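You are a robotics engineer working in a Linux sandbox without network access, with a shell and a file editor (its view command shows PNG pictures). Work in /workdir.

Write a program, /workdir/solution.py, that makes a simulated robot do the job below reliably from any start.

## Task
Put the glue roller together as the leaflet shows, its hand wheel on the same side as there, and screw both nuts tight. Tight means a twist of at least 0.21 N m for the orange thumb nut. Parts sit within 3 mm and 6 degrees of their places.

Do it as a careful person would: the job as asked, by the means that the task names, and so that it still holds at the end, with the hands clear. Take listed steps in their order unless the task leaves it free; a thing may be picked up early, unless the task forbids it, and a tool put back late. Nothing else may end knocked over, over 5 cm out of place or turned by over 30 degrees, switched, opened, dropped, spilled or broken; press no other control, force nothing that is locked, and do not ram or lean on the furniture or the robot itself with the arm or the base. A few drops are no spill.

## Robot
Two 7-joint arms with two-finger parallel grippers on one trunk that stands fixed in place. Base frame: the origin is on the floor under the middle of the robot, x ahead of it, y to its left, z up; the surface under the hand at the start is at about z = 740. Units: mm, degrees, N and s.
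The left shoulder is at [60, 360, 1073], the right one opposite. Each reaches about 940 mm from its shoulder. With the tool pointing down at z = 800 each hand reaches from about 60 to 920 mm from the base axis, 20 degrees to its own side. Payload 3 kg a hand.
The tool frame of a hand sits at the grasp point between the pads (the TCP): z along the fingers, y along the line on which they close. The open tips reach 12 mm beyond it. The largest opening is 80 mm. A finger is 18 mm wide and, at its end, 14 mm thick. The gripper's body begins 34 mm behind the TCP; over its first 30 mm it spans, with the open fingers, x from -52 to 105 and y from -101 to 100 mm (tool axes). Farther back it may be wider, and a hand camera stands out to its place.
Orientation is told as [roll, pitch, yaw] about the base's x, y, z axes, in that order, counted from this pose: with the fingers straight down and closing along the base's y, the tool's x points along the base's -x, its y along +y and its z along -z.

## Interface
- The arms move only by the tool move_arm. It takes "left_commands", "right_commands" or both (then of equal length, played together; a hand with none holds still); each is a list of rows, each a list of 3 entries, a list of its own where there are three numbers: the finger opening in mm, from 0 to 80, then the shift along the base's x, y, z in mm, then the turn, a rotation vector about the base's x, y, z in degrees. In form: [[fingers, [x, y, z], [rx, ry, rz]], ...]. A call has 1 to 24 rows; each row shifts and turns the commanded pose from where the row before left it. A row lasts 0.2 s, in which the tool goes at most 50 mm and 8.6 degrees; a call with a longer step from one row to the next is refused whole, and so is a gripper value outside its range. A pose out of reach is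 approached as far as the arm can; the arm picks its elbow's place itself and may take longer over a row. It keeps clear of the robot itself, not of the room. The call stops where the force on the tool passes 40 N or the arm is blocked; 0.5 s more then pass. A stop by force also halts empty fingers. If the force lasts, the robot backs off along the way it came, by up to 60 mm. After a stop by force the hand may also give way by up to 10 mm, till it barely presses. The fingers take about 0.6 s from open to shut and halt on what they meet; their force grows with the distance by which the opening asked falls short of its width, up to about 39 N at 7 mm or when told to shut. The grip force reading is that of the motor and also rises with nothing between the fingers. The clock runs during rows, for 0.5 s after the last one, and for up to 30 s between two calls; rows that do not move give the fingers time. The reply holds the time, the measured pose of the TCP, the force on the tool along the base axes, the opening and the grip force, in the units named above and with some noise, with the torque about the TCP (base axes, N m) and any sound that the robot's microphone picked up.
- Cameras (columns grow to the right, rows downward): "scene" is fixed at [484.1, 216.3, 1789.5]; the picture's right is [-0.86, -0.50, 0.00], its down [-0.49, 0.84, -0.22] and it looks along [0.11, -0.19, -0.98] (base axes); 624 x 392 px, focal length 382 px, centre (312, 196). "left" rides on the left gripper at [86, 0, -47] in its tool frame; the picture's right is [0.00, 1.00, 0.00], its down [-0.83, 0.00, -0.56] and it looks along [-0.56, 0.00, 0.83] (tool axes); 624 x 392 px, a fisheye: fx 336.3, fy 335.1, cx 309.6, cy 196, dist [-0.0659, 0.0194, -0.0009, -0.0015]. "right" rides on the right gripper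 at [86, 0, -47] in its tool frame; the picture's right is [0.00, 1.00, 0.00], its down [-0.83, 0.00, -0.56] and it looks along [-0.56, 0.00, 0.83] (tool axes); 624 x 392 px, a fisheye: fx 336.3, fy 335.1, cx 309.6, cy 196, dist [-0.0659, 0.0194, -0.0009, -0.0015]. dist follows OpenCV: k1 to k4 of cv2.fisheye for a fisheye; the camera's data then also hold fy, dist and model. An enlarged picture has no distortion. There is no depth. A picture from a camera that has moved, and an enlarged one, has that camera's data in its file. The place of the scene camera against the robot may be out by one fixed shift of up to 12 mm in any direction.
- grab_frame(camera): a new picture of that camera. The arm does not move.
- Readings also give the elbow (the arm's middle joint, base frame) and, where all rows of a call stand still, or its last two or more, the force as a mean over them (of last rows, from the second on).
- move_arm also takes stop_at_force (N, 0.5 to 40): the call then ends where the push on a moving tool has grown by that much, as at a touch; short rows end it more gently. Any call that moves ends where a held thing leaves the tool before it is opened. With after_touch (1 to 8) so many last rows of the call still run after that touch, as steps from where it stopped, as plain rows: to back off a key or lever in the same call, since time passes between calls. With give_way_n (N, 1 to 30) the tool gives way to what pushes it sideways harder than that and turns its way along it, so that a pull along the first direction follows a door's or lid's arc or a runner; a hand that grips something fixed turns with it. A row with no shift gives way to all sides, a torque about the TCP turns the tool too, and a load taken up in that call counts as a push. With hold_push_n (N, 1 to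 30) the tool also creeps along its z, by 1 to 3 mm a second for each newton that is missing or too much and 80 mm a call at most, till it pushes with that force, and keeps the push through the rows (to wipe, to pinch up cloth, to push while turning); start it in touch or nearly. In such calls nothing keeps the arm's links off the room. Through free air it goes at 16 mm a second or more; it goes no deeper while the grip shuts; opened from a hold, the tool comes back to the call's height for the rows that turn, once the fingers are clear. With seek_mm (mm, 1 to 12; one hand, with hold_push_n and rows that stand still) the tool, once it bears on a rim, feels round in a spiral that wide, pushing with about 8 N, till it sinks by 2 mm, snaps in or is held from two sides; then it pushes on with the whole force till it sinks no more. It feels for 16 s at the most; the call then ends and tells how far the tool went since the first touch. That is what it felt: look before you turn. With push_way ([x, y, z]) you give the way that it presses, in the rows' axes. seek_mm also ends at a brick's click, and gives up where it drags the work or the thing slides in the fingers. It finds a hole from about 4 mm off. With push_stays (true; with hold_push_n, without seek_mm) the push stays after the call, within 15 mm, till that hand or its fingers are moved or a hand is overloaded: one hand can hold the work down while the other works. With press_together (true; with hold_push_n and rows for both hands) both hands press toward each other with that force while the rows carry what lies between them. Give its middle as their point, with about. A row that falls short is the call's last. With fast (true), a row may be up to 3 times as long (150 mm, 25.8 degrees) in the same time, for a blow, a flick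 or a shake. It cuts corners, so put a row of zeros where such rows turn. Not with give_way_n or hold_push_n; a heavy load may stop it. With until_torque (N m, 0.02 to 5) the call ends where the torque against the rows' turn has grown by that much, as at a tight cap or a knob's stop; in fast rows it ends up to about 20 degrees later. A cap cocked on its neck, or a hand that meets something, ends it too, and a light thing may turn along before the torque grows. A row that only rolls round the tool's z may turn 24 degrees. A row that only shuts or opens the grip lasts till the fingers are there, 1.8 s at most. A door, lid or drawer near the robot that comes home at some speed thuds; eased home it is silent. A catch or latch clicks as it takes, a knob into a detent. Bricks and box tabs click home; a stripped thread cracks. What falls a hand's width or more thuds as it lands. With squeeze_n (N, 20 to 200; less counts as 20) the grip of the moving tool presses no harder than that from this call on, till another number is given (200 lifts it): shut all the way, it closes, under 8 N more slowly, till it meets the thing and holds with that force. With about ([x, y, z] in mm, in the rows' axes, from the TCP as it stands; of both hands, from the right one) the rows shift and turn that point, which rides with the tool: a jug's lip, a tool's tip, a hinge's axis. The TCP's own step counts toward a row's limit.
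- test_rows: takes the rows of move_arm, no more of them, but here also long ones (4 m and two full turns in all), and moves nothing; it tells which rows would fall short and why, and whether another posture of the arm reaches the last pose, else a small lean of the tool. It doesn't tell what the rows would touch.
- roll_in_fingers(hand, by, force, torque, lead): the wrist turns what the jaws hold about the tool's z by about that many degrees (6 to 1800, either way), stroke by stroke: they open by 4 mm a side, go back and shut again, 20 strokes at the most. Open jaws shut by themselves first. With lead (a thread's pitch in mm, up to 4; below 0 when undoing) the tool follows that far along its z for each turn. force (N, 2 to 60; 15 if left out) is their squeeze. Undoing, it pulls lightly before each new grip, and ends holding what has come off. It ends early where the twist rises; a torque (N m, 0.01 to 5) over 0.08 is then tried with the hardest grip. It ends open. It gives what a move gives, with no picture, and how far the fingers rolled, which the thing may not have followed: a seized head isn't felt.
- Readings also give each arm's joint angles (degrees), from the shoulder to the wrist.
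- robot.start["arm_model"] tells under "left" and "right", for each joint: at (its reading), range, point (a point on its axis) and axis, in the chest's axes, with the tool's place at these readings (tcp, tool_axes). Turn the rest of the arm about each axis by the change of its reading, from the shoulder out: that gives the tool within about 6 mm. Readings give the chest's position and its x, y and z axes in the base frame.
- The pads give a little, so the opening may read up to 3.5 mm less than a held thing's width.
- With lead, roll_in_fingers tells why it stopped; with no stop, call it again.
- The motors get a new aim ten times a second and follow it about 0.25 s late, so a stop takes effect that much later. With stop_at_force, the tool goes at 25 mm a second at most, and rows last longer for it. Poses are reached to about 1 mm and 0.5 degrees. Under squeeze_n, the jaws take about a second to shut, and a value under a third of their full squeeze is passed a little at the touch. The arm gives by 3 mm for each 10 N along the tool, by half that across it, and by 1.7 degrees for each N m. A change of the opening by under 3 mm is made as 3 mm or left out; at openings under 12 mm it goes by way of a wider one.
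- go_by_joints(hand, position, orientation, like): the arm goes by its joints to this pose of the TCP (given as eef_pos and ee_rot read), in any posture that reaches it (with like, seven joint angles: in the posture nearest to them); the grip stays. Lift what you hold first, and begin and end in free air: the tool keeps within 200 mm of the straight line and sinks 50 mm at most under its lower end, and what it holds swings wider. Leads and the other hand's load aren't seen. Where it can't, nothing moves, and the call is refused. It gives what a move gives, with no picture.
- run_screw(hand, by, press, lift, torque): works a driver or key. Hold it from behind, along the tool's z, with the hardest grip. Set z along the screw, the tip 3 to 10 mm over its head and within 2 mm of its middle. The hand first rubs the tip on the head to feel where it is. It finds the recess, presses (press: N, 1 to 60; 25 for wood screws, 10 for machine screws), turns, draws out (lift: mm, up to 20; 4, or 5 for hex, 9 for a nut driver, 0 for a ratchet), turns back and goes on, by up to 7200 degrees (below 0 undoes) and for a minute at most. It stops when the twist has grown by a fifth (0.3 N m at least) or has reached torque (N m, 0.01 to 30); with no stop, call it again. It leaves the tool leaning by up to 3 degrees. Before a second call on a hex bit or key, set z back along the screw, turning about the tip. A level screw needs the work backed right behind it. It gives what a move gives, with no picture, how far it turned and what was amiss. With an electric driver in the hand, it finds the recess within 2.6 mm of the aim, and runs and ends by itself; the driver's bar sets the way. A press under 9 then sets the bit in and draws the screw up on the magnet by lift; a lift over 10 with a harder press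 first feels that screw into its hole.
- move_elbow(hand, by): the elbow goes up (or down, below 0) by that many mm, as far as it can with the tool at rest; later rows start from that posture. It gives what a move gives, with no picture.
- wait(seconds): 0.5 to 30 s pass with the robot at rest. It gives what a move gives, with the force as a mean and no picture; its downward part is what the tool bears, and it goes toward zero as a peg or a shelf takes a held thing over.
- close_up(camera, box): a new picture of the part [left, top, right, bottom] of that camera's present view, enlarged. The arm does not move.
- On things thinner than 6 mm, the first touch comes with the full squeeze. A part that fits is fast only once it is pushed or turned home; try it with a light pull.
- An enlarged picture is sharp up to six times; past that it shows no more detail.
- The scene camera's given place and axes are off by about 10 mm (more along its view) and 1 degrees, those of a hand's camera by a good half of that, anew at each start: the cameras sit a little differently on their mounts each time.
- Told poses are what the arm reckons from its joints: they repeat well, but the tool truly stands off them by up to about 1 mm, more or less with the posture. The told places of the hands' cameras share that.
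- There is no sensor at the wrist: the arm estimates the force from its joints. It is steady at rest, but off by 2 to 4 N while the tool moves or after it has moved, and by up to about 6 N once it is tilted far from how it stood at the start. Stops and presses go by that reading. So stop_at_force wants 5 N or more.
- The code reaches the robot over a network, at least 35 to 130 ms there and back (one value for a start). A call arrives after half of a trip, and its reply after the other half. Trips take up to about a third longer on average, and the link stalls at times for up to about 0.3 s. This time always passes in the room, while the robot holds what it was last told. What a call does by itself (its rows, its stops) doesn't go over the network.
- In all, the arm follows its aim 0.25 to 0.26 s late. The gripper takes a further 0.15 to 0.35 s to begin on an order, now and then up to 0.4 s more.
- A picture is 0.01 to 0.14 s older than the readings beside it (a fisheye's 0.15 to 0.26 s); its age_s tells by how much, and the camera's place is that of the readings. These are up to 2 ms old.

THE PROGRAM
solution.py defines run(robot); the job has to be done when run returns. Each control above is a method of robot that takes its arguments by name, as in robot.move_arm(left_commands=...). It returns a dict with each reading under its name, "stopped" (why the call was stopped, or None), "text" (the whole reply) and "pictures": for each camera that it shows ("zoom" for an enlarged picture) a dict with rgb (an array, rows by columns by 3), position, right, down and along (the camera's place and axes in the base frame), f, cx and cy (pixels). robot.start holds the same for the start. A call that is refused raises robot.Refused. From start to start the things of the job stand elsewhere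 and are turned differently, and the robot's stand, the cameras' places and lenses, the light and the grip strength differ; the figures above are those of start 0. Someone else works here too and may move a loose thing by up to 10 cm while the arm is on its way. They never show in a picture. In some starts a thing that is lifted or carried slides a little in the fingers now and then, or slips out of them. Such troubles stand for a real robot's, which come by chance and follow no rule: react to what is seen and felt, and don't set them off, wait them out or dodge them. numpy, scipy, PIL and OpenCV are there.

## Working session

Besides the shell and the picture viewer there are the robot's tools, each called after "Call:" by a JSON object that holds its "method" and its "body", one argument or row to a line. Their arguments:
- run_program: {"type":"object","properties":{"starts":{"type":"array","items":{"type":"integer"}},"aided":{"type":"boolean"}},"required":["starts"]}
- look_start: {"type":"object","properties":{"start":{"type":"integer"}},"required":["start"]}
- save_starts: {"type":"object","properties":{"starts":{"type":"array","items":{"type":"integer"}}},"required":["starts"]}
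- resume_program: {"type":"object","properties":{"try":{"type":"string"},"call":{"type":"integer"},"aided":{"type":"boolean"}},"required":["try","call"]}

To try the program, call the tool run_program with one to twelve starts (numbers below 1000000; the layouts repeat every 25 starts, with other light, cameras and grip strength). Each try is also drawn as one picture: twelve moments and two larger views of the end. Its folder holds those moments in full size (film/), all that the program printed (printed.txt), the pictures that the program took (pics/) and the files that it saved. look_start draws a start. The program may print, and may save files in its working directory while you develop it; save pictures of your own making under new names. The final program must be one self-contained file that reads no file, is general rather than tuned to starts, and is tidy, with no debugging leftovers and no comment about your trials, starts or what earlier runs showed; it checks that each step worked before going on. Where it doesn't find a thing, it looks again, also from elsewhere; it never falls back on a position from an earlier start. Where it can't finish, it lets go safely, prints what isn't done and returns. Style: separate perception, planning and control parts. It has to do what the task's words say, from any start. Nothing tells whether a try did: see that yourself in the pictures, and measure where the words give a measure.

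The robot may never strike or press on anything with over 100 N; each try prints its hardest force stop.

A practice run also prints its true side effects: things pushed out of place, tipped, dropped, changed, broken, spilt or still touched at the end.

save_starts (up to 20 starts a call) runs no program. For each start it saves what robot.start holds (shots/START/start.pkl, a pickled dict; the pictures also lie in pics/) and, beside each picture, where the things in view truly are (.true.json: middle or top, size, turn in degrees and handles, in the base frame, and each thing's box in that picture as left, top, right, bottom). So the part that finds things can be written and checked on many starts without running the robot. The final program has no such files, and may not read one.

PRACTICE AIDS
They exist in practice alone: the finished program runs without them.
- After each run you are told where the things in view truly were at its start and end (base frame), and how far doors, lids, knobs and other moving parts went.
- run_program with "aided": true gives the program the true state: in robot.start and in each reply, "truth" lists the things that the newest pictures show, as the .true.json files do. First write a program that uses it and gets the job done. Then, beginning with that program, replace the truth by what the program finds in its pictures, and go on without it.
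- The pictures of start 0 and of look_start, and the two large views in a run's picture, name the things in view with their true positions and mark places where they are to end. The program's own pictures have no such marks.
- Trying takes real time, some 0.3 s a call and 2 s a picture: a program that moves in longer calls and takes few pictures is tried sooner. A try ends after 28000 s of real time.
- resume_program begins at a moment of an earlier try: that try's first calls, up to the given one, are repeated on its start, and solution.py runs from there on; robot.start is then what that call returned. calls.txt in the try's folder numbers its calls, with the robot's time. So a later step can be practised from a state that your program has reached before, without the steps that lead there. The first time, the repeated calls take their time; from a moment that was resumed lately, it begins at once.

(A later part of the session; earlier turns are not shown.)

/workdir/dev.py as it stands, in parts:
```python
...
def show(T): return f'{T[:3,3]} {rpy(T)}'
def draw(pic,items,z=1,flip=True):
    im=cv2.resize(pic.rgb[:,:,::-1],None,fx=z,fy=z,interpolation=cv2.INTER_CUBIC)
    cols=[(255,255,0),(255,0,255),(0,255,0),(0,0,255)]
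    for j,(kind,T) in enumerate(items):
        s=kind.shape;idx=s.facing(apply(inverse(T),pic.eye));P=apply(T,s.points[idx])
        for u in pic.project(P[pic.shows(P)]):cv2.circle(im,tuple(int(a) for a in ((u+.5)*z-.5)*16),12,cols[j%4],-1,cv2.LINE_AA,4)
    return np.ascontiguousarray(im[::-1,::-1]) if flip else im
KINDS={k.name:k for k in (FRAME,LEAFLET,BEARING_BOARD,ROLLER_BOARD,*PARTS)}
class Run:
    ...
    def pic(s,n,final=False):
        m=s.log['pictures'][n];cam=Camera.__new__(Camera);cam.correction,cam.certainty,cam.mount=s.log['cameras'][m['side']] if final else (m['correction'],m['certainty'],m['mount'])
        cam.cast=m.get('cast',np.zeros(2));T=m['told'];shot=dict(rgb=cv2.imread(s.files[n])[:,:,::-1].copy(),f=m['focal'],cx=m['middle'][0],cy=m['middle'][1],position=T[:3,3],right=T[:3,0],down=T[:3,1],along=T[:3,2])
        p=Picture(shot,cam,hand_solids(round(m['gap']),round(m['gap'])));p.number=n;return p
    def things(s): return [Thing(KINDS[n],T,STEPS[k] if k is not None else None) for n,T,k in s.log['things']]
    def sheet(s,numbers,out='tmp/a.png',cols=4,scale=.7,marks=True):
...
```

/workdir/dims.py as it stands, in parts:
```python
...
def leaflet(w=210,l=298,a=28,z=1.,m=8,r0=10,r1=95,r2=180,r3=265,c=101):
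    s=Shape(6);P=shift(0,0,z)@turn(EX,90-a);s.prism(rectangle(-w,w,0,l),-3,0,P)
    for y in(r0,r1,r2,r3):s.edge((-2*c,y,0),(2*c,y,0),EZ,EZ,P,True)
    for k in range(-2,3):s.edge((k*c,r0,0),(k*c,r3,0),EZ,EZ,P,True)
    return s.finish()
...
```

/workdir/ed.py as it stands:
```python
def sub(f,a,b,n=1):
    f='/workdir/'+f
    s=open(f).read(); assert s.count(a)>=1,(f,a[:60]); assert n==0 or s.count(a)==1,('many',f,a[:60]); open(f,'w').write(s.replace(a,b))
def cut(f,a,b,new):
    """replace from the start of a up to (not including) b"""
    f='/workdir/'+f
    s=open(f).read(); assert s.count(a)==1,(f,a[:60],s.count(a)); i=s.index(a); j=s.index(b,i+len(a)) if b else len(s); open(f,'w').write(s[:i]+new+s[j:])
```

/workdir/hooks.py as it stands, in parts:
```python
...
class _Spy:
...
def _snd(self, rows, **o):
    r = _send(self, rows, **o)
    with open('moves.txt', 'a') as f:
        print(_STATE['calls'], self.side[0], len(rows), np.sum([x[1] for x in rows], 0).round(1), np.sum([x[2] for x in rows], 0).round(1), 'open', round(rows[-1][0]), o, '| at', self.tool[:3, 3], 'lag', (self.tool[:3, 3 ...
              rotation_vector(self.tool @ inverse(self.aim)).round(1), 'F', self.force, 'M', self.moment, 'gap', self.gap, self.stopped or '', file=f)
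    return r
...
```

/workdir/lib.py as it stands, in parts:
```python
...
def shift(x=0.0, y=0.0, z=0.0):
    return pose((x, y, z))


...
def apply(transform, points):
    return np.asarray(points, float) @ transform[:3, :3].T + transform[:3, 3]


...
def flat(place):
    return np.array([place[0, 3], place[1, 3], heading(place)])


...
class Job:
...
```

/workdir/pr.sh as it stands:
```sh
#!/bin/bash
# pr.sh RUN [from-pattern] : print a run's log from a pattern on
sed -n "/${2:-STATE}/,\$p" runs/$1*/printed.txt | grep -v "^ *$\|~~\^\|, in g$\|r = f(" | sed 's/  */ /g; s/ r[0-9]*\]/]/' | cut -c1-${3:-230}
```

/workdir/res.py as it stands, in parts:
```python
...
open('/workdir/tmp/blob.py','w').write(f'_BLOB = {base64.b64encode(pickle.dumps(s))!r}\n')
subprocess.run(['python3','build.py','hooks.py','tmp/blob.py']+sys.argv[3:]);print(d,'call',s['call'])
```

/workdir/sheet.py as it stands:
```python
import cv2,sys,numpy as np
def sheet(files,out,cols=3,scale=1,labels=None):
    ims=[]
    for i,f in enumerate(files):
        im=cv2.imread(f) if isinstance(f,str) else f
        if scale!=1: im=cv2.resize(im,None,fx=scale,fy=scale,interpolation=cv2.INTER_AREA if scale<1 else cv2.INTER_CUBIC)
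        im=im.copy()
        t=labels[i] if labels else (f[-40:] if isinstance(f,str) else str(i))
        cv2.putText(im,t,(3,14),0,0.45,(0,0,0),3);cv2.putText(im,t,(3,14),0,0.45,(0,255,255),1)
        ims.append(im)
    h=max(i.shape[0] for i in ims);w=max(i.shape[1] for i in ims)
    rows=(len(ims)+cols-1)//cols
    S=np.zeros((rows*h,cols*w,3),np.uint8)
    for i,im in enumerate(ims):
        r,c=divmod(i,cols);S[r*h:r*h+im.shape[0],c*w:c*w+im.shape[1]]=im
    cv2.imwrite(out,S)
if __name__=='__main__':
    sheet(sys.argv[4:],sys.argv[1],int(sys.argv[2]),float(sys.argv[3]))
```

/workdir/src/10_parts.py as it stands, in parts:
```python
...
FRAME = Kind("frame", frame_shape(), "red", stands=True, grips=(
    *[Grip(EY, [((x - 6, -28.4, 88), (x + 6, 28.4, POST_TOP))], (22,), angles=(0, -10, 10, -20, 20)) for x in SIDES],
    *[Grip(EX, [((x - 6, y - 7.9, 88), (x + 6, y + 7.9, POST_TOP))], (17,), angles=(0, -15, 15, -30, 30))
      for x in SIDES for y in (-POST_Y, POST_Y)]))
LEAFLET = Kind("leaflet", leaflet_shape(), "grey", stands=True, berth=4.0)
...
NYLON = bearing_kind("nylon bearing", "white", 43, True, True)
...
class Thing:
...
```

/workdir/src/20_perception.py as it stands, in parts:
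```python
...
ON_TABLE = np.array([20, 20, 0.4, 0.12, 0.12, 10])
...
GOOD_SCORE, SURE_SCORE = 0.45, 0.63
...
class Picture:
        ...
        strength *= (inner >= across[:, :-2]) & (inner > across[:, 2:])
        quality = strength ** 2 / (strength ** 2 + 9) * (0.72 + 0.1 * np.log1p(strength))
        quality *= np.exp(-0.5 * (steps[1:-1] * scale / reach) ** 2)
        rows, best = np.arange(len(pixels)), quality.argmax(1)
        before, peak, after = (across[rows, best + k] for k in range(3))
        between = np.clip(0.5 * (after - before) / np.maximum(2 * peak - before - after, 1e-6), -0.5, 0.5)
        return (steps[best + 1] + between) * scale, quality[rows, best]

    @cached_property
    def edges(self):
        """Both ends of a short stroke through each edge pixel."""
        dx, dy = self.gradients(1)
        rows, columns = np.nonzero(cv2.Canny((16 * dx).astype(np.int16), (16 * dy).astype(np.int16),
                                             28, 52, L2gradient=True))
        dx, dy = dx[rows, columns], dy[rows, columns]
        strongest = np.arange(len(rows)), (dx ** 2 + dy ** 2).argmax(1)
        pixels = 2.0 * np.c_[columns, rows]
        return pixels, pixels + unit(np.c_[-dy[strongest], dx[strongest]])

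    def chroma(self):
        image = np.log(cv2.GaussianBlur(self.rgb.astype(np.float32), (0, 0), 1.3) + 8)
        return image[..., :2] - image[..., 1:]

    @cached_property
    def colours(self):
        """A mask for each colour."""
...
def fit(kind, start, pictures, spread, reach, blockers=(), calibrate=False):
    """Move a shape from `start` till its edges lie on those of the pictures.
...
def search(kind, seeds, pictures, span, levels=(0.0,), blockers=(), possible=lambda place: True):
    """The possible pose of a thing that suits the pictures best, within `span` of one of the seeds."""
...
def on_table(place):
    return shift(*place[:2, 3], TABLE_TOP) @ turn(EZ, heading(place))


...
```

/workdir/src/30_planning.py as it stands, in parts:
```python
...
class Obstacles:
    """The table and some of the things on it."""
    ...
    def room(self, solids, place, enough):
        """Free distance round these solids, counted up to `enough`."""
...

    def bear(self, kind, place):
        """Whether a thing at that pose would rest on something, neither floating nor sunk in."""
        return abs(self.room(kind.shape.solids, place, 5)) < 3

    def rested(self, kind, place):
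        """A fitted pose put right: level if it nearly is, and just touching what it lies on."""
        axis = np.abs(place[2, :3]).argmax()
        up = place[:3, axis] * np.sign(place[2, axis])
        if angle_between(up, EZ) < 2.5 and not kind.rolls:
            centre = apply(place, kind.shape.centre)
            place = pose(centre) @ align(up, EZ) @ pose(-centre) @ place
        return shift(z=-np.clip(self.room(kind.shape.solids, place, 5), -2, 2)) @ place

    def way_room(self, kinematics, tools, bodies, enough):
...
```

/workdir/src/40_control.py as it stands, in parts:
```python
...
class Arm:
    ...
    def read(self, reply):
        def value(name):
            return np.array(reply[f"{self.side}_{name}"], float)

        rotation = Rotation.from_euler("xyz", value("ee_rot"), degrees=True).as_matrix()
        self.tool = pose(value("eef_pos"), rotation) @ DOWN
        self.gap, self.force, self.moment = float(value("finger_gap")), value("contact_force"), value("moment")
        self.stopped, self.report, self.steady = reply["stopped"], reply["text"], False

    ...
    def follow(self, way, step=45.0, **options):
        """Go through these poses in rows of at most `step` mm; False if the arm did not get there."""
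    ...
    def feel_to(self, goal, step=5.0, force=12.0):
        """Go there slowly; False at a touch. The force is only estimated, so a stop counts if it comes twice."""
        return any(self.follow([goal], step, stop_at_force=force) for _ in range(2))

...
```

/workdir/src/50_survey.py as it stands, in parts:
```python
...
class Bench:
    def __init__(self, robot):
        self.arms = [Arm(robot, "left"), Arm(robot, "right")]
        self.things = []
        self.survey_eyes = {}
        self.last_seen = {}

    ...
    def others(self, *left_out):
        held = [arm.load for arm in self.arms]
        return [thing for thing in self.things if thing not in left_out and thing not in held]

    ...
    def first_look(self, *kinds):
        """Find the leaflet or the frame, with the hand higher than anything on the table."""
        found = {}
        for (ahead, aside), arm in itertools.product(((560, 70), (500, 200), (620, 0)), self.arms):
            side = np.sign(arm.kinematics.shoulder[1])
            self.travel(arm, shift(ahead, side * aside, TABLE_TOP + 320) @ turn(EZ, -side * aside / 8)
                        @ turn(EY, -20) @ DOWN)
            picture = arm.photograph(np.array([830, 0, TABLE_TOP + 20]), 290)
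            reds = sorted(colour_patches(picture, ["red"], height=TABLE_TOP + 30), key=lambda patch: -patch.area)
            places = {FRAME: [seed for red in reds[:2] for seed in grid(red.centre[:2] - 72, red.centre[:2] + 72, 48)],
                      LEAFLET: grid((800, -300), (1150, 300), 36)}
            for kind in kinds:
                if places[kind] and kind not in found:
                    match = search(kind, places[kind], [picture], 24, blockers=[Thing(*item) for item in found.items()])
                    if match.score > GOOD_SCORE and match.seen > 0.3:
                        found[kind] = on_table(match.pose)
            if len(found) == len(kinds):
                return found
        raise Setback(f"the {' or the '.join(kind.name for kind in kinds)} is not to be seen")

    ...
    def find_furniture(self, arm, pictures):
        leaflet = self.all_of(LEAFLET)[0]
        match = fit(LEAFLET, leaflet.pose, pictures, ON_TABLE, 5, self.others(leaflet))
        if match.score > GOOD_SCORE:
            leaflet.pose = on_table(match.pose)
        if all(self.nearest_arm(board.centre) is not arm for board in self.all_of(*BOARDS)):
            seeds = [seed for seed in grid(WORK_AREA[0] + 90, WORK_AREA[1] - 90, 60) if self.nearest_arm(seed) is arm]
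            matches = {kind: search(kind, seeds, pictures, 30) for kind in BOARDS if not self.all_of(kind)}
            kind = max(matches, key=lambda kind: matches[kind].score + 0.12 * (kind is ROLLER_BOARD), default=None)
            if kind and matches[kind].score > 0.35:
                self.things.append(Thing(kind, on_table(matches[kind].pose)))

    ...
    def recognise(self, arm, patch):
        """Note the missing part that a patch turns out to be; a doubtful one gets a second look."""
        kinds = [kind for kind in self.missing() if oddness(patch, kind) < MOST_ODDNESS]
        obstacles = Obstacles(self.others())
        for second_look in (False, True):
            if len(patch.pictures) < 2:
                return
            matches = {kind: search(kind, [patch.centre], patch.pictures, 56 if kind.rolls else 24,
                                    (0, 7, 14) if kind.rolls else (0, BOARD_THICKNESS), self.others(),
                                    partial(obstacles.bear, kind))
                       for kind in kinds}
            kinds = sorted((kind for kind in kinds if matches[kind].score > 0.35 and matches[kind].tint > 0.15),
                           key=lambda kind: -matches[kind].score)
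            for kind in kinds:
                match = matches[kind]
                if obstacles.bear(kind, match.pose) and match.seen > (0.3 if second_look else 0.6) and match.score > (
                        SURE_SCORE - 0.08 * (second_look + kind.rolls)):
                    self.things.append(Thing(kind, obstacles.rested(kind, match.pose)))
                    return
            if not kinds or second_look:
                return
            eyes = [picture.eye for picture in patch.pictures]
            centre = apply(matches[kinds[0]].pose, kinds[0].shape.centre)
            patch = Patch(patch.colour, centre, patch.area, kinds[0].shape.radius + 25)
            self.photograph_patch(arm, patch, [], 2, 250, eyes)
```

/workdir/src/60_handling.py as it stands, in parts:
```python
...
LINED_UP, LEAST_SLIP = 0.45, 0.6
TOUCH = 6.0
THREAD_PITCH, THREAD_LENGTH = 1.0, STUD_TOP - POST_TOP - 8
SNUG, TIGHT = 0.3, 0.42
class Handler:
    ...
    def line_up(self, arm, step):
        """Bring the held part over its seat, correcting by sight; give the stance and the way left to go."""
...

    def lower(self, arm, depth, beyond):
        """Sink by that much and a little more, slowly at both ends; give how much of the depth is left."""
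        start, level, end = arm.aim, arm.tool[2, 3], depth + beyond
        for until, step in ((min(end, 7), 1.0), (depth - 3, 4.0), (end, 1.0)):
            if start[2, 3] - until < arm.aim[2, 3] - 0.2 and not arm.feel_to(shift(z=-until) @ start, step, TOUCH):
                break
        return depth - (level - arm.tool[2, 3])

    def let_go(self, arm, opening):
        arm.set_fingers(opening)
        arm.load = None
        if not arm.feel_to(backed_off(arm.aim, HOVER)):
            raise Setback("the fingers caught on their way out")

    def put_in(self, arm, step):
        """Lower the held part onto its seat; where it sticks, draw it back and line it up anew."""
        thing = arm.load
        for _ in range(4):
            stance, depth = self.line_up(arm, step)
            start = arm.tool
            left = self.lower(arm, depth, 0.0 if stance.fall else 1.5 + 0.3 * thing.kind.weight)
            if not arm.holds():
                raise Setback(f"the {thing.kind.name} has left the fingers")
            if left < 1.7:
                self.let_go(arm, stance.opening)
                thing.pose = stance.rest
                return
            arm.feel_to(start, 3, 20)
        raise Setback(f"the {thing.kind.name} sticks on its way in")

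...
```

View /workdir/tmp/a.png

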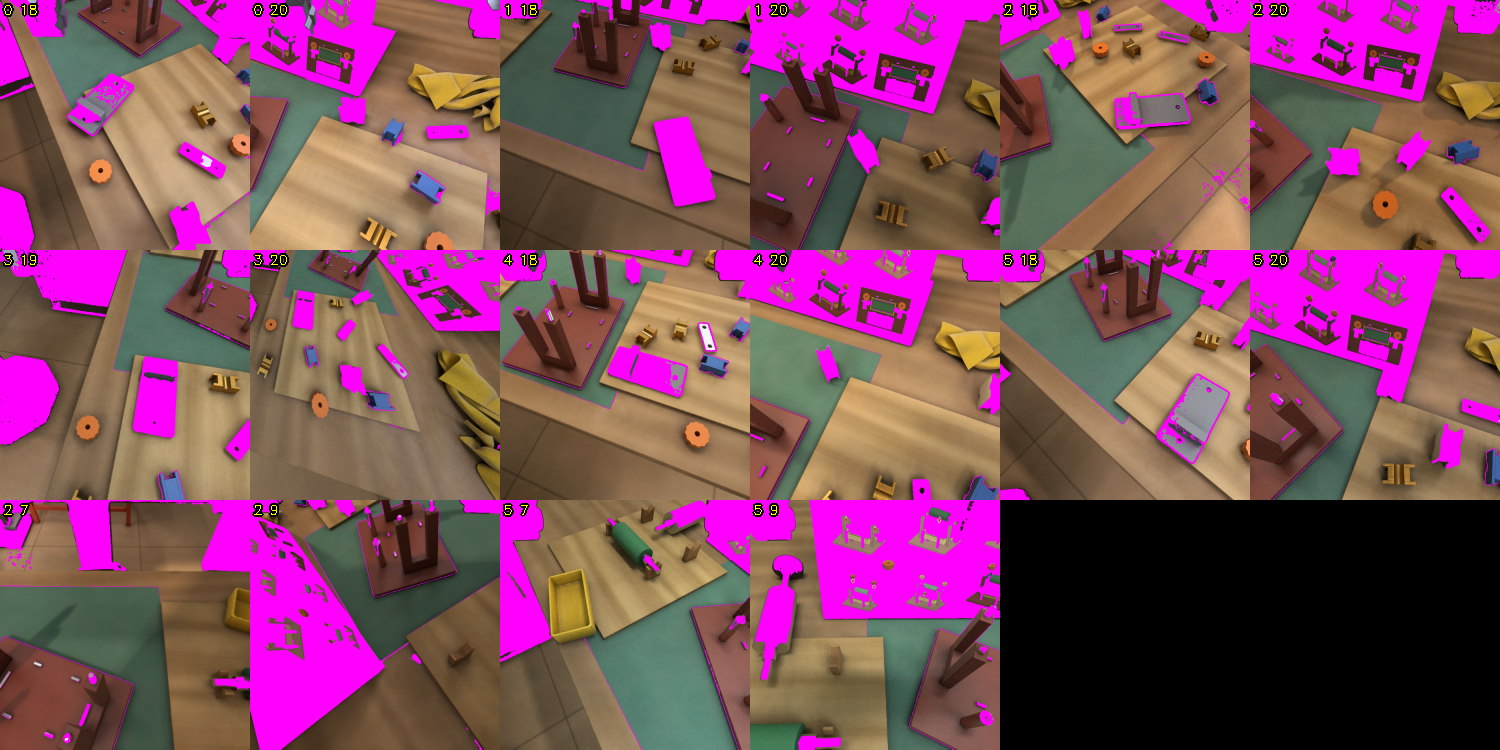

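```bash
cd /workdir && grep -h "search nylon\|patches" runs/022_start5/printed.txt | grep " 8[2-6][0-9][. ,0-9]* *-1[5-9][0-9]" | sed 's/  */ /g; s/ r[0-9]*\]/]/' | cut -c1-200 | head -14; grep -c "search nylon" runs/022_start5/printed.txt; grep -h "leaflet" runs/022_start5/printed.txt | head -5 | cut -c1-170
```

```text
[65 123s] patches blue 684,-365 a623 | gold 747,-385 a643 | grey 751,-543 a7240 | grey 708,-503 a169 | grey 612,-265 a4672 | grey 696,-323 a702 | orange 575,-425 a719 | orange 624,-338 a694 | gold 735
[101 169s] search nylon bearing p[41, 43] 0.81 seen 0.82 tint 0.98 [ 845.2 -178.5 753.7] [ -2.4 -80. -177.7] 
[109 184s] search nylon bearing p[45, 46] 0.83 seen 0.73 tint 1.00 [ 845.1 -178.4 753.6] [ -3.3 -80.1 -176.8] 
[173 307s] patches gold 955,-361 a11051 | gold 950,-281 a488 | grey 842,-180 a1522
[179 316s] search nylon bearing p[67, 68] 0.79 seen 0.85 tint 0.97 [ 845.3 -178.5 753.3] [ -2.2 -79.8 -177.9] 
[186 332s] search nylon bearing p[69, 70] 0.71 seen 0.86 tint 0.92 [ 845.3 -178.5 753.7] [ -2.6 -80. -177.6] 
[366 661s] patches gold 959,-387 a13224 | grey 838,-176 a1160
[372 669s] search nylon bearing p[106, 107] 0.81 seen 0.86 tint 0.98 [ 845.4 -178.4 753.7] [ -2.8 -80. -177.3] 
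[378 681s] search nylon bearing p[108, 109] 0.72 seen 0.86 tint 0.95 [ 845.3 -178.4 753.8] [ -3.1 -80. -177. ] 
[391 703s] patches gold 952,-371 a9356 | gold 960,-302 a3248 | grey 844,-179 a1482
[412 746s] search nylon bearing p[118, 119] 0.79 seen 0.86 tint 1.00 [ 845.2 -178.5 753.8] [ -3. -80.1 -177.1] 
[420 763s] search nylon bearing p[120, 121] 0.85 seen 0.90 tint 0.98 [ 845.2 -178.5 753.4] [ -2.9 -80.1 -177.2] 
[473 856s] patches grey 506,13 a248 | gold 953,-406 a11427 | grey 944,-534 a146 | gold 951,-291 a1490 | grey 834,-180 a959
[496 909s] search nylon bearing p[138, 139] 0.80 seen 0.86 tint 0.95 [ 845.3 -178.5 753.8] [ -3. -80. -177.1] 
59
[4 5s r7]   search leaflet p[0] 0.59 seen 0.97 tint 0.76 [853.4  17.8 738.6] [ -1.4  -0.  -91.3] 
[33 55s r38]   fit leaflet p[7, 8, 9, 10] 0.41 seen 0.09 tint 0.75 [856.4  19.1 741.1] [  0.1   0.1 -89.9] moved [-1.3  3.   1.1] [0.1 0.1 1.4]
[65 123s r82]   fit leaflet p[17, 18, 19, 20] 0.53 seen 0.14 tint 0.69 [859.1  13.  739.1] [ -0.1   0.  -89.9] moved [ 4.7  5.8 -0.9] [-0.1  0.   1.4]
[159 281s r231]   fit leaflet p[59, 60, 61, 62] 0.52 seen 0.15 tint 0.90 [864.2  11.6 739.3] [ -0.   -0.1 -90. ] moved [ 1.4  5.1 -0.7] [-0.  -0.1 -0.2]
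[173 307s r246]   fit leaflet p[63, 64, 65, 66] 0.58 seen 0.12 tint 1.00 [863.2  10.9 740.1] [ -0.3  -0.1 -89.7] moved [ 0.7 -1.1  0.1] [-0.3 -0.1  0.4]
```

```bash
cd /workdir && cat > tmp/t.py <<'E'
from dev import *
r=Run('022_start5');th=r.things();L=[t for t in th if t.kind is LEAFLET][0]
e=[e for e in r.events if e.get('kind')=='nylon bearing' and 41 in e['pictures']][0]
ims=[draw(r.pic(n),[(NYLON,e['pose']),(LEAFLET,L.pose)]) for n in (41,43,45,46,20,66)]
sheet(ims,'tmp/a.png',3,.75,[str(n) for n in (41,43,45,46,20,66)])
print(show(L.pose))
for t in json.load(open(glob.glob('/workdir/shots/5/pics/*scene*.true.json')[0]))['things']:
    if 'nylon' in t['name'] or 'leaf' in t['name']: print(t)
E
./py tmp/t.py
```

```text
[863.18  10.9  740.  ] [  0.     0.   -89.66]
{'name': 'tall nylon bearing', 'centre': [845.0, -179.0, 753.0], 'size': [19.0, 36.0, 43.0], 'yaw': 2.0, 'tilt': 80, 'foot_top_z': [740.0, 766.0], 'box': [346, 120, 368, 145]}
{'name': 'tall nylon bearing', 'centre': [781.0, -261.0, 769.0], 'size': [19.0, 36.0, 43.0], 'yaw': -90.0, 'tilt': 0, 'foot_top_z': [748.0, 791.0], 'box': [396, 137, 413, 163]}
```

View /workdir/tmp/a.png

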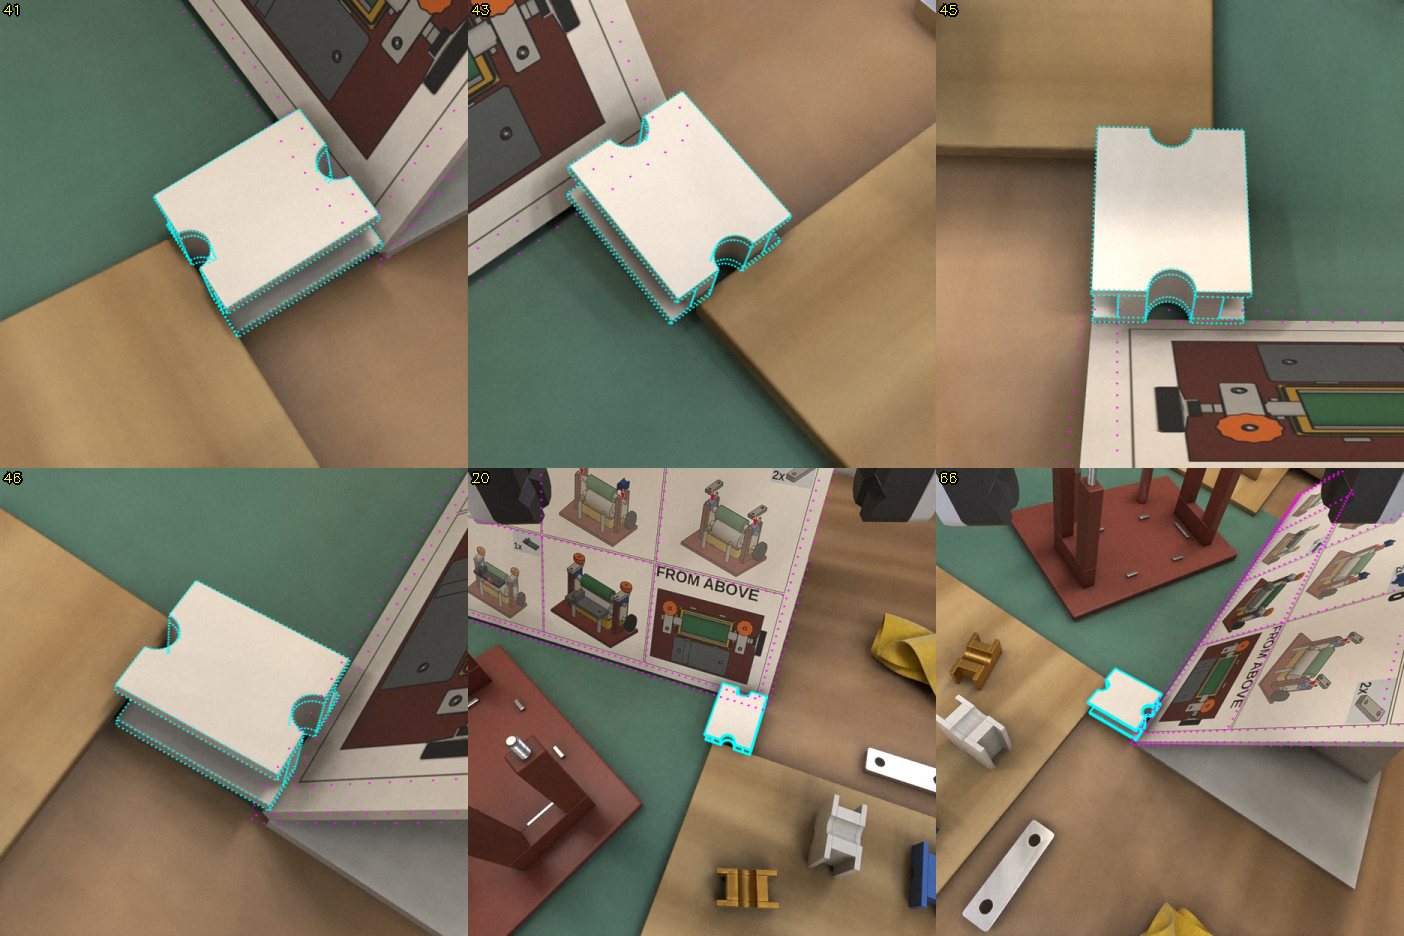

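```bash
cd /workdir && cat > tmp/t.py <<'E'
from dev import *
for s in range(6):
    r=Run(f'022_start{s}');e0=[e for e in r.events if e.get('kind')=='leaflet'];start=on_table(e0[0]['pose']);print(s,'first',flat(start),'old',[flat(e['pose']).round(1).tolist() for e in e0[1:]][:3])
    th=[Thing(KINDS[n],T) for n,T,_ in r.log['first']];fr=[e for e in r.events if e['what']=='fit' and e['kind']=='frame'][0];bl=[Thing(FRAME,fr['pose'])]
    p0=r.pic(e0[0]['pictures'][0]);p0.camera=r.pic(e0[1]['pictures'][0]).camera
    L=[r.pic(n) for n in e0[1]['pictures']];R=[r.pic(n) for n in e0[2]['pictures']]
    for name,pics in (('0+L',[p0]+L),('0+R',[p0]+R),('0+L+R',[p0]+L+R)):
        t0=time.time();out=[]
        for reach in (5,14):
            m=fit(LEAFLET,start,pics,ON_TABLE,reach,bl);out.append(f'{flat(m.pose)} {m.score:.2f}')
        m=search(LEAFLET,[apply(start,LEAFLET.shape.centre)],pics,24,blockers=bl)
        print('   ',name,*out,'search',flat(m.pose),f'{m.score:.2f}')
E
./py tmp/t.py
```

```text
0 first [899.15 102.82 -90.82] old [[899.8, 106.1, -91.7], [903.0, 107.3, -92.2]]
    0+L [899.74 106.59 -91.37] 0.71 [900.29 106.93 -91.41] 0.74 search [901.13 106.01 -91.85] 0.75
    0+R [901.8  106.93 -91.95] 0.72 [901.81 106.93 -91.95] 0.72 search [901.64 108.14 -92.35] 0.73
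    0+L+R [900.58 106.72 -91.69] 0.72 [901.03 106.96 -91.74] 0.74 search [901.49 106.84 -91.92] 0.76
1 first [897.34 -25.75 -88.52] old [[904.5, -27.6, -88.4], [900.2, -27.1, -88.1]]
    0+L [900.1  -22.32 -88.34] 0.62 [893.85 -18.35 -89.66] 0.68 search [899.28 -18.89 -88.75] 0.77
    0+R [894.91 -23.81 -90.15] 0.55 [898.66 -19.66 -87.93] 0.69 search [900.23 -19.17 -87.83] 0.73
    0+L+R [896.11 -22.9  -89.79] 0.58 [894.91 -19.85 -89.71] 0.62 search [900.6  -18.92 -87.99] 0.77
2 first [904.1    8.02 -86.95] old [[906.9, 6.1, -86.3], [907.2, 5.2, -85.9], [908.1, 4.6, -85.5]]
    0+L [906.95   5.95 -86.35] 0.60 [907.02   6.25 -86.02] 0.59 search [907.08   6.24 -86.18] 0.62
    0+R [906.17   5.45 -86.57] 0.63 [907.43   5.27 -85.51] 0.67 search [908.35   4.63 -85.48] 0.65
    0+L+R [906.18   5.44 -86.52] 0.61 [907.95   5.09 -85.9 ] 0.65 search [907.21   5.8  -86.15] 0.66
3 first [976.34  35.49 -80.54] old [[984.4, 35.6, -79.5], [982.7, 29.8, -79.4], [984.3, 28.7, -79.6]]
    0+L [978.31  34.65 -80.72] 0.48 [981.17  35.27 -81.49] 0.52 search [987.9   35.83 -79.95] 0.62
    0+R [975.4   33.65 -79.91] 0.47 [985.38  31.42 -79.36] 0.57 search [983.13  31.9  -77.41] 0.55
    0+L+R [978.12  34.64 -80.63] 0.46 [981.07  34.42 -81.53] 0.52 search [988.35  35.75 -79.79] 0.65
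4 first [929.81  25.36 -90.74] old [[933.3, 25.6, -90.9], [932.0, 23.2, -90.9]]
    0+L [932.19  25.81 -91.38] 0.70 [932.12  24.99 -90.65] 0.68 search [930.3   23.72 -90.25] 0.66
    0+R [931.85  23.74 -91.14] 0.72 [930.63  23.7  -90.48] 0.70 search [930.27  23.17 -90.43] 0.70
    0+L+R [932.21  24.29 -91.19] 0.75 [931.87  24.01 -90.73] 0.72 search [930.01  23.54 -90.41] 0.72
5 first [853.39  17.79 -91.28] old [[856.4, 19.1, -89.9], [859.1, 13.0, -89.9], [864.2, 11.6, -90.0]]
    0+L [855.89  17.3  -90.31] 0.52 [865.16  14.09 -90.32] 0.73 search [865.64  14.06 -90.41] 0.74
    0+R [858.25  12.89 -89.81] 0.54 [864.81  13.53 -89.82] 0.67 search [866.28  12.82 -89.43] 0.72
    0+L+R [858.44  13.9  -89.76] 0.50 [865.05  13.89 -90.42] 0.70 search [866.53  13.44 -90.03] 0.75
```

```bash
cd /workdir && ./pr.sh 022_start4 "STATE dragged" 420 | head -14; ./py -c "
import pickle,numpy as np
np.set_printoptions(precision=2,suppress=True)
s=pickle.load(open('shots/4/start.pkl','rb'))
for side in ('left','right'):
    m=s['arm_model'][side]
    for k in range(7): print(side,k+1,m['at'][k],m['range'][k],m['point'][k],np.array(m['axis'][k]))
    print(m['tcp'])
"; tail -n +1 runs/022_start4/moves.txt | awk '$1>=150 && $1<=200' | sed 's/  */ /g' | cut -c1-170 | sed -n '1,30p' | grep -n "lag" | awk 'NR>8 && NR<22'
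```

```text
[139 248s] STATE dragged
[139 248s] take glue trough [566. 318.4 761.7] left w58 tcp[-1.9 0. 26.1] lean 8 open 76 cost 0.5+1.5
[145 268s] best glue trough p[57] 0.76 seen 1.00 tint 0.87 [568.2 319.1 747.5] [ 5.1 4. -127.3] n1 moved [-0.8 0.2 0.5] [0.3 0. 0.2]
[149 274s] take -> gap 57.3 F[ 0.4 -1.6 -0.7] M[0.1 0. 0. ] tcp[-0.8 -0.7 26.2]
[153 278s] best glue trough p[58] 0.72 seen 0.98 tint 0.87 [567.9 318.9 787.5] [ 5.2 3.8 -127.3] n1 moved [ 0.6 -0.9 0.6] [-0.1 -0.2 -0.2]
[153 278s] pick_up -> gap 57.3 F[-0.4 0.1 -3.1] M[-0.1 0. -0. ] tcp[-1.4 0.1 25.6] [ 0.2 -9.9 0.1] x[-0.6 -0.8 -0.1]
[154 282s] TEXT left hand out of reach, approached as far as the arm can: row 18 (row 18: joint 1 at its end (1 is at the shoulder); short by 10.0 mm and 1.0 degrees)
Setback: the left arm was stopped on its way: out of reach.
[155 283s] put_down glue trough
[161 298s] STOPPED move_arm stopped in row 5 (left hand): touch
[162 299s] lower -> 15.0 left 1.3 F[ 1.2 -0.5 3.7]
[164 303s] put_down -> [636.8 217.4 812. ]
[169 316s] search frame p[59] 0.80 seen 1.00 tint 0.93 [658.2 -41.3 739.8] [ 0. -0.1 -178.4] 
[172 322s] search frame p[60] 0.65 seen 1.00 tint 0.90 [658.6 -41.3 740.1] [ 0.1 -0. -178.3] 
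left 1 16.82 [-164.0, 164.0] [60.0, 360.0, 0.0] [ 0.  0. -1.]
left 2 -2.27 [-99.0, 99.0] [60.0, 360.0, 0.0] [0.29 0.96 0.  ]
left 3 4.91 [-164.0, 164.0] [48.0, 363.6, 315.8] [ 0.04 -0.01 -1.  ]
left 4 121.49 [6.0, 174.0] [124.6, 333.1, 319.0] [0.37 0.93 0.  ]
left 5 0.23 [-164.0, 164.0] [473.5, 194.5, 203.5] [-0.81  0.32  0.49]
left 6 60.78 [-33.0, 179.0] [473.5, 194.5, 203.5] [ 0.37  0.93 -0.  ]
left 7 21.62 [-209.0, 119.0] [555.3, 162.1, 96.5] [0. 0. 1.]
[555.3, 162.1, -3.5]
right 1 -0.8 [-164.0, 164.0] [60.0, -360.0, 0.0] [0. 0. 1.]
right 2 -4.83 [-99.0, 99.0] [60.0, -360.0, 0.0] [0.01 1.   0.  ]
right 3 0.27 [-164.0, 164.0] [33.4, -359.6, 314.9] [-0.08  0.    1.  ]
right 4 125.26 [6.0, 174.0] [115.6, -360.4, 321.8] [ 0.01  1.   -0.  ]
right 5 0.05 [-164.0, 164.0] [488.5, -363.9, 198.5] [ 0.86 -0.01 -0.51]
right 6 59.6 [-33.0, 179.0] [488.5, -363.9, 198.5] [0.01 1.   0.  ]
right 7 -0.49 [-209.0, 119.0] [576.4, -364.8, 91.4] [-0.  0. -1.]
[576.3, -364.7, -8.6]
9:161 l 5 [ 0. 0. -4.7] [0. 0. 0.] open 0 {'stop_at_force': 6.0} | at [637.3 217.7 774.6] lag [0.2 0.2 2.7] [-0.2 0. -0.1] F [ 1.6 -0.5 0. ] M [0.1 0.2 0.2] gap 57.3 stoppe
10:162 l 3 [-0.2 -0.2 -2.6] [ 0.2 -0. 0.1] open 0 {'stop_at_force': 6.0} | at [637.4 217.7 774.4] lag [0.3 0.2 2.4] [-0. 0.4 -0.1] F [ 1.2 -0.5 3.7] M [-0.1 0.4 0.1] gap 57.
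11:163 l 1 [0 0 0] [0 0 0] open 68 {} | at [637.3 217.8 774.4] lag [0.2 0.3 2.4] [-0. 0.4 -0.1] F [ 1.1 -0.4 -0.8] M [0.1 0.1 0.1] gap 67.4 
12:164 l 8 [ 0. 0.1 40. ] [0. 0. 0.] open 68 {'stop_at_force': 12.0} | at [636.8 217.4 812. ] lag [-0.3 -0.2 -0. ] [ 0.3 0.1 -0.1] F [ 1. -0.2 -0.4] M [ 0.2 0.1 -0.1] gap 67
13:166 l 24 [-186.7 302.5 238. ] [ 15.9 -2.4 149.2] open 68 {} | at [ 449.8 520.4 1049.9] lag [-0.3 0.5 -0.1] [ 0.1 -0.1 0.4] F [-0.3 -1.5 -0.5] M [ 0.2 -0.2 0.1] gap 67.4 
14:167 r 22 [127.9 493.4 -30.9] [-0. 0.1 -0.2] open 80 {} | at [ 577.5 -26.4 1017.9] lag [-0.4 0.5 -1. ] [-0.2 -0. 0.2] F [-0.8 -1.1 0.6] M [ 0.1 -0.1 0.1] gap 80.0 
15:170 r 20 [131.4 -14.7 -88.7] [ 0. -0. 139.8] open 80 {} | at [709.3 -40.9 930.6] lag [0.3 0.5 1.2] [ 0. 0.4 -0.1] F [ 0. -0.5 0.2] M [0. 0.1 0.1] gap 80.0 
16:173 r 9 [-94.5 -6.9 -0.9] [ -0.1 -0.3 -59.6] open 80 {} | at [614.3 -48.7 929.7] lag [-0.7 -0.4 0.3] [-0.5 -0.3 -0.1] F [1.6 0.2 0.4] M [0. 0.1 0.1] gap 80.0 
17:176 r 22 [-164.4 -471.5 120.4] [ 0.6 -0.1 -80.2] open 80 {} | at [ 450.3 -520.1 1050.1] lag [ 0.4 -0. 0.1] [ 0.1 -0.1 0. ] F [ 0. -0.2 0. ] M [-0.1 -0.1 0.1] gap 80.0 
18:177 l 15 [ 108.9 -301. -65.3] [-0.1 0.1 -0.4] open 68 {} | at [558.9 218.8 984.6] lag [ 0.2 -0.6 0. ] [ 0.3 0.2 -0.2] F [-1.1 -1.6 0.2] M [0.2 0. 0.1] gap 67.4 
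19:180 l 2 [ 13.4 -2. -18. ] [-0.2 -0.1 0.2] open 68 {} | at [572.1 217. 966.4] lag [-0.6 0.2 -0.3] [ 0. 0.1 -0.1] F [-0.8 -1.6 0.5] M [ 0.3 0. -0. ] gap 67.4 
20:183 l 23 [121.6 16.1 0.1] [ 0.1 0.1 -159.8] open 68 {} | at [694.9 233.5 966.6] lag [ 1.2 0.4 -0.1] [0.1 0. 0. ] F [-0.5 -0.7 -1.5] M [0.2 0. 0.1] gap 67.4 
21:186 l 1 [0 0 0] [0 0 0] open 76 {} | at [694.5 233.2 966.7] lag [0.8 0.1 0. ] [0.1 0. 0.1] F [-0.7 -1.2 -1.1] M [0.2 0. 0.1] gap 75.2 
```

```bash
cd /workdir && cat > tmp/e.py <<'E'
from ed import *
P='src/30_planning.py'
cut(P,'''    def bear(self, kind, place):''','''    def rested(''','''    @cached_property
    def firm(self):
        """Only the things whose places are known exactly."""
        return Obstacles(thing for thing in self.things if not thing.kind.berth)

    def bear(self, kind, place):
        """Whether a thing at that pose would rest on something, neither floating nor sunk in."""
        return self.firm.room(kind.shape.solids, place, 5) > -3 and self.room(kind.shape.solids, place, 5) < 3

''')
sub(P,'''        return shift(z=-np.clip(self.room(kind.shape.solids, place, 5), -2, 2)) @ place
''','''        gap = self.firm.room(kind.shape.solids, place, 5)
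        return shift(z=-np.clip(gap, -2, 2) * (gap < 3)) @ place
''')
S='src/50_survey.py'
sub(S,'''        self.survey_eyes = {}
''','''        self.overviews = []
        self.survey_eyes = {}
''')
sub(S,'''                        found[kind] = on_table(match.pose)
''','''                        found[kind] = on_table(match.pose)
                        self.overviews = [picture] if kind is LEAFLET else self.overviews
''')
sub(S,'''        match = fit(LEAFLET, leaflet.pose, pictures, ON_TABLE, 5, self.others(leaflet))
''','''        self.overviews += pictures
        match = search(LEAFLET, [leaflet.centre], self.overviews, 24, blockers=self.others(leaflet))
''')
sub(S,'''                if obstacles.bear(kind, match.pose) and match.seen > (0.3 if second_look else 0.6) and match.score > (
                        SURE_SCORE - 0.08 * (second_look + kind.rolls)):
''','''                wanted = SURE_SCORE - 0.08 * (second_look + kind.rolls) + 0.16 * (not obstacles.bear(kind, match.pose))
                if match.seen > (0.3 if second_look else 0.6) and match.score > wanted:
''')
H='src/60_handling.py'
cut(H,'''    def lower(self, arm, depth, beyond):''','''    def let_go(''','''    def lower(self, arm, depth, beyond, force=TOUCH):
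        """Sink by that much and a little more, slowly at both ends; give how much of the depth is left."""
        start, level, end = arm.aim, arm.tool[2, 3], depth + beyond
        in_slot = max(force, SLIDING) if depth > 30 else force
        for until, step, limit in ((min(end, 7), 1.0, force), (depth - 3, 4.0, in_slot), (end, 1.0, in_slot)):
            if start[2, 3] - until < arm.aim[2, 3] - 0.2 and not arm.feel_to(shift(z=-until) @ start, step, limit):
                break
        return depth - (level - arm.tool[2, 3])

''')
sub(H,'TOUCH = 6.0\n','TOUCH, SLIDING = 6.0, 14.0\n')
sub(H,'''        for _ in range(4):
            stance, depth = self.line_up(arm, step)''','''        for force in TOUCH + np.arange(1, 10, 2.5):
            stance, depth = self.line_up(arm, step)''')
sub(H,"1.5 + 0.3 * thing.kind.weight)\n            if not arm.holds","1.5 + 0.3 * thing.kind.weight, force)\n            if not arm.holds")
sub('src/40_control.py',"return any(self.follow([goal], step, stop_at_force=force)","return any(self.follow([goal], step, stop_at_force=float(force))")
sub('src/40_control.py','''        self.stopped, self.report, self.steady''','''        self.joints = value("joint angles")
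        self.stopped, self.report, self.steady''')
sub('hooks.py',"'gap', self.gap, self.stopped or ''","'gap', self.gap, 'q', self.joints.round().astype(int), (self.stopped or '')[:20]")
E
./py tmp/e.py; awk '$1<=156' runs/022_start4/moves.txt | tail -4 | sed 's/  */ /g' | cut -c1-150; cat > ex_t.py <<'E'
def run(robot):
    job = Job(_Spy(robot)); bench = job.bench; arm = bench.arms[0]; R = arm.robot
    print('q', arm.joints, bench.arms[1].joints, arm.tool[:3, 3], robot.start['left_elbow'])
    arm.opening = 0.0
    arm.follow([shift(z=80) @ arm.aim]); print(arm.joints)
    rows = [[0, [0, -35, 0], [0, 0, 0]]] * 8
    print(R.test_rows(left_commands=rows)['text'])
    r = R.go_by_joints(hand='left', position=robot.start['left_eef_pos'][:2] + [950], orientation=list(robot.start['left_ee_rot']), like=[5, *arm.joints[1:2], 0, *arm.joints[3:]])
    print(r['text'])
    print(R.test_rows(left_commands=rows)['text'])
E
python3 build.py hooks.py ex_t.py
```

```text
150 l 4 [0. 0. 6.] [0. 0. 0.] open 0 {} | at [565.4 320.4 778.7] lag [-1. -0.1 -0.2] [-0.2 -0.2 0.2] F [-1. -3.1 -1.6] M [ 0.4 -0.2 0. ] gap 57.3 
151 l 4 [ 0. 0. 34.] [0. 0. 0.] open 0 {} | at [565.7 319.9 812.8] lag [-0.7 -0.6 -0.1] [-0.2 -0.1 0.2] F [-0.3 0.1 -3. ] M [-0.1 0. -0. ] gap 57.3 
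154 l 19 [ 93.8 -361.3 107.9] [ 3.4 6.6 -50.8] open 0 {} | at [651. -8.8 921.3] lag [-8.5 32.6 0.7] [ 0.3 -1.3 4.5] F [-1. -1.3 -2.4] M [ 0.1 -0.2 -0.
156 l 11 [-14.1 225.3 -1.1] [-0.6 1.1 24. ] open 0 {} | at [636.8 217.3 920.6] lag [-0.3 -0.2 0. ] [-0.2 0. -0.1] F [ 0.9 -2.5 -2.9] M [ 0.4 0.1 -0.2]
```

Call:
{"method": "resume_program", "body": {
  "try": "022_start4",
  "call": 154
}}

```text
start 4: the program crashed; ended at 283 s after 3 calls; force stops 0; side effects: gr trough is still touched; picture: runs/023_start4/film.png
truly, at the start (base frame, mm): glue roller frame middle [658.0, -23.0, 804.0], turned -178.0 degrees; glue trough middle [566.0, 318.0, 762.0], turned -127.0 degrees; steel glue roller middle [857.0, 354.0, 768.0], turned -50.0 degrees; rubber pressure roller middle [711.0, 290.0, 772.0], turned -89.0 degrees; bronze bottom bearing middle [680.0, -158.0, 757.0], turned -110.0 degrees; tall nylon bearing middle [839.0, -80.0, 761.0], turned -45.0 degrees; blue cap bearing middle [749.0, -306.0, 757.0], turned 69.0 degrees; bridge bar middle [715.0, -254.0, 752.0], turned 110.0 degrees; bronze bottom bearing middle [713.0, -209.0, 757.0], turned -90.0 degrees; tall nylon bearing middle [875.0, -313.0, 761.0], turned -92.0 degrees; blue cap bearing middle [659.0, -270.0, 757.0], turned -3.0 degrees; bridge bar middle [683.0, -349.0, 752.0], turned -82.0 degrees; feed table middle [620.0, -178.0, 760.0], turned -90.0 degrees; orange thumb nut middle [554.0, -354.0, 748.0], turned -172.0 degrees; orange thumb nut middle [551.0, -262.0, 748.0], turned 73.0 degrees; bearing board middle [708.0, -240.0, 744.0], turned -90.0 degrees
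truly, at the end (base frame, mm): glue roller frame middle [658.0, -23.0, 804.0], turned -178.0 degrees; glue trough middle [650.0, -7.0, 933.0], turned -174.0 degrees; steel glue roller middle [857.0, 354.0, 768.0], turned -50.0 degrees; rubber pressure roller middle [711.0, 290.0, 772.0], turned -89.0 degrees; bronze bottom bearing middle [680.0, -158.0, 757.0], turned -110.0 degrees; tall nylon bearing middle [839.0, -80.0, 761.0], turned -45.0 degrees; blue cap bearing middle [749.0, -306.0, 757.0], turned 69.0 degrees; bridge bar middle [715.0, -254.0, 752.0], turned 110.0 degrees; bronze bottom bearing middle [713.0, -209.0, 757.0], turned -90.0 degrees; tall nylon bearing middle [875.0, -313.0, 761.0], turned -92.0 degrees; blue cap bearing middle [659.0, -270.0, 757.0], turned -3.0 degrees; bridge bar middle [683.0, -349.0, 752.0], turned -82.0 degrees; feed table middle [620.0, -178.0, 760.0], turned -90.0 degrees; orange thumb nut middle [554.0, -354.0, 748.0], turned -172.0 degrees; orange thumb nut middle [551.0, -262.0, 748.0], turned 73.0 degrees; bearing board middle [708.0, -240.0, 744.0], turned -90.0 degrees
q [ 163.7  -78.8  -94.6   77.9  -70.2   91.3 -112.9] [-20.2 -20.5  -2.1 143.6  -0.9  56.7 -21.8] [651.2  -8.6 921.3] [381.9, 368.1, 1128.0]
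[1 283s r123]    TEXT left hand out of reach, approached as far as the arm can: row 1 (row 1: joint 1 at its end (1 is at the shoulder); short by 18.0 mm and 0.0 degrees)
[ 163.8  -77.2  -93.5   77.   -68.8   93.  -113.3]
[2 283s r123]    TEXT left hand would fall short: row 1, 2, 3, 4, 5, 6, 7, 8 (row 1: joint 1 at its end (1 is at the shoulder); short by 35.0 mm and 0.0 degrees; no clear posture reaches the last pose from here)
left hand would fall short: row 1, 2, 3, 4, 5, 6, 7, 8 (row 1: joint 1 at its end (1 is at the shoulder); short by 35.0 mm and 0.0 degrees; no clear posture reaches the last pose from here)
Traceback (most recent call last):
  File "solution.py", line 2399, in run
    r = R.go_by_joints(hand='left', position=robot.start['left_eef_pos'][:2] + [950], orientation=list(robot.start['left_ee_rot']), like=[5, *arm.joints[1:2], 0, *arm.joints[3:]])
  File "solution.py", line 2295, in g
    r = f(**k); _STATE['calls'] += 1; _STATE['time'] = r.get('time', _STATE['time']); s._note(r)
Refused: it found no way there; nothing moved
```

```bash
cd /workdir && head -c 700 runs/022_start4/calls.txt; echo; grep -c . runs/022_start4/calls.txt; awk '$1<=154 && $2=="l"' runs/022_start4/moves.txt | sed 's/  */ /g; s/\[ /[/g' | sed 's/open.*| at/at/; s/lag.*//' | cut -c1-120
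```

```text
1 2.6 s move_arm
2 4.2 s move_arm
3 5.3 s wait
4 5.4 s close_up
5 8.8 s move_arm
6 9.9 s wait
7 10.0 s close_up
8 15.0 s move_arm
9 16.1 s wait
10 16.2 s close_up
11 22.0 s move_arm
12 24.2 s move_arm
13 25.3 s wait
14 25.4 s close_up
15 31.1 s move_arm
16 32.1 s wait
17 32.2 s close_up
18 36.9 s move_arm
19 38.0 s wait
20 38.0 s close_up
21 43.7 s move_arm
22 46.4 s move_arm
23 47.5 s wait
24 47.6 s close_up
25 50.8 s move_arm
26 51.8 s wait
27 51.9 s close_up
28 55.2 s move_arm
29 56.2 s wait
30 56.3 s close_up
31 60.3 s move_arm
32 61.5 s wait
33 61.5 s close_up
34 61.7 s close_up
35 69.2 s move_arm
36 74.2 s move_arm
37 75.3 s wait
38 75.4 s close_up
39 80.4 s move_arm
40 81.5 s wait
41 
569
2 l 5 [4.6 -91.8 -9.4] [-1.5 -20. -8.6] at [560.4 69.7 1060. ] 
5 l 5 [23.8 -62.8 -41.6] [4.9 19.5 -10.9] at [583.2 7.2 1019.1] 
8 l 20 [119.3 -42.1 -90.6] [0.1 -0.1 -140. ] at [702.6 -35. 927.7] 
11 l 24 [-56.5 -15. -2.2] [19.2 -0.3 167.5] at [647. -49.4 925.7] 
12 l 7 [-17.1 -4.5 -0.6] [10.8 -3.8 50.1] at [629.2 -54.2 924.3] 
15 l 23 [-7.2 139.3 79.6] [-15.3 -22.2 -158.5] at [622.4 85.2 1005.2] 
18 l 18 [79.7 -122.1 -76.8] [19.7 4.2 -118.6] at [701.6 -36.9 928. ] 
21 l 24 [-79.6 9. -2. ] [-17. 0.1 166.4] at [622.6 -27.5 926. ] 
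22 l 10 [-34.6 4. -0.9] [-14.6 5.3 71.1] at [588. -23.3 925. ] 
25 l 8 [-46.3 141.9 59.8] [8.6 11.4 -0.1] at [540.9 118.3 984.7] 
28 l 13 [0.6 285.4 0. ] [0. -0.1 0.3] at [541.9 403.2 985.2] 
31 l 16 [246. -258.3 -0.5] [-0.3 0.3 -20.1] at [788.2 145.2 984.1] 
35 l 22 [-337.9 374.7 65.7] [0.1 -0.3 -0.2] at [450.1 519.1 1049.3] 
115 l 11 [56.2 -204.6 -82.6] [0.2 -0.1 -0.1] at [505.9 315. 967.7] 
119 l 23 [121.1 15.2 -0.5] [-0. -0.2 -159.6] at [627.4 330.5 966.8] 
122 l 7 [142.7 -12.1 -0.1] [0.4 -0.1 -0.4] at [769.6 317.7 966.6] 
125 l 18 [45.2 104.6 -0.2] [-0.1 0.2 120.1] at [814.9 423.2 967. ] 
129 l 15 [12.5 -95.1 -0.3] [0.4 0.1 100.4] at [828. 327.3 965.9] 
133 l 19 [-377.6 191.9 83.8] [-0. -0.2 -60.3] at [450. 519.3 1050.1] 
140 l 1 [0 0 0] [0 0 0] at [449.8 519.6 1050.2] 
142 l 19 [113.5 -197.7 -137.7] [-7.3 -8.6 -127.7] at [563.7 321.8 912.6] 
143 l 20 [0. 0. -99.7] [0. -0. -0.] at [563.7 321.9 812.5] 
146 l 4 [0.4 -0.3 -15.1] [0. -0.2 0.4] at [563.3 321.7 797.5] 
147 l 5 [1.5 -1.1 -20.9] [-0. -0. 0.] at [565.8 320.9 776.9] 
148 l 3 [0.2 -0.3 -4. ] [0. 0. -0.] at [565.2 320. 772.9] 
149 l 1 [0 0 0] [0 0 0] at [565.2 320.1 772.9] 
150 l 4 [0. 0. 6.] [0. 0. 0.] at [565.4 320.4 778.7] 
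151 l 4 [0. 0. 34.] [0. 0. 0.] at [565.7 319.9 812.8] 
154 l 19 [93.8 -361.3 107.9] [3.4 6.6 -50.8] at [651. -8.8 921.3] 
```

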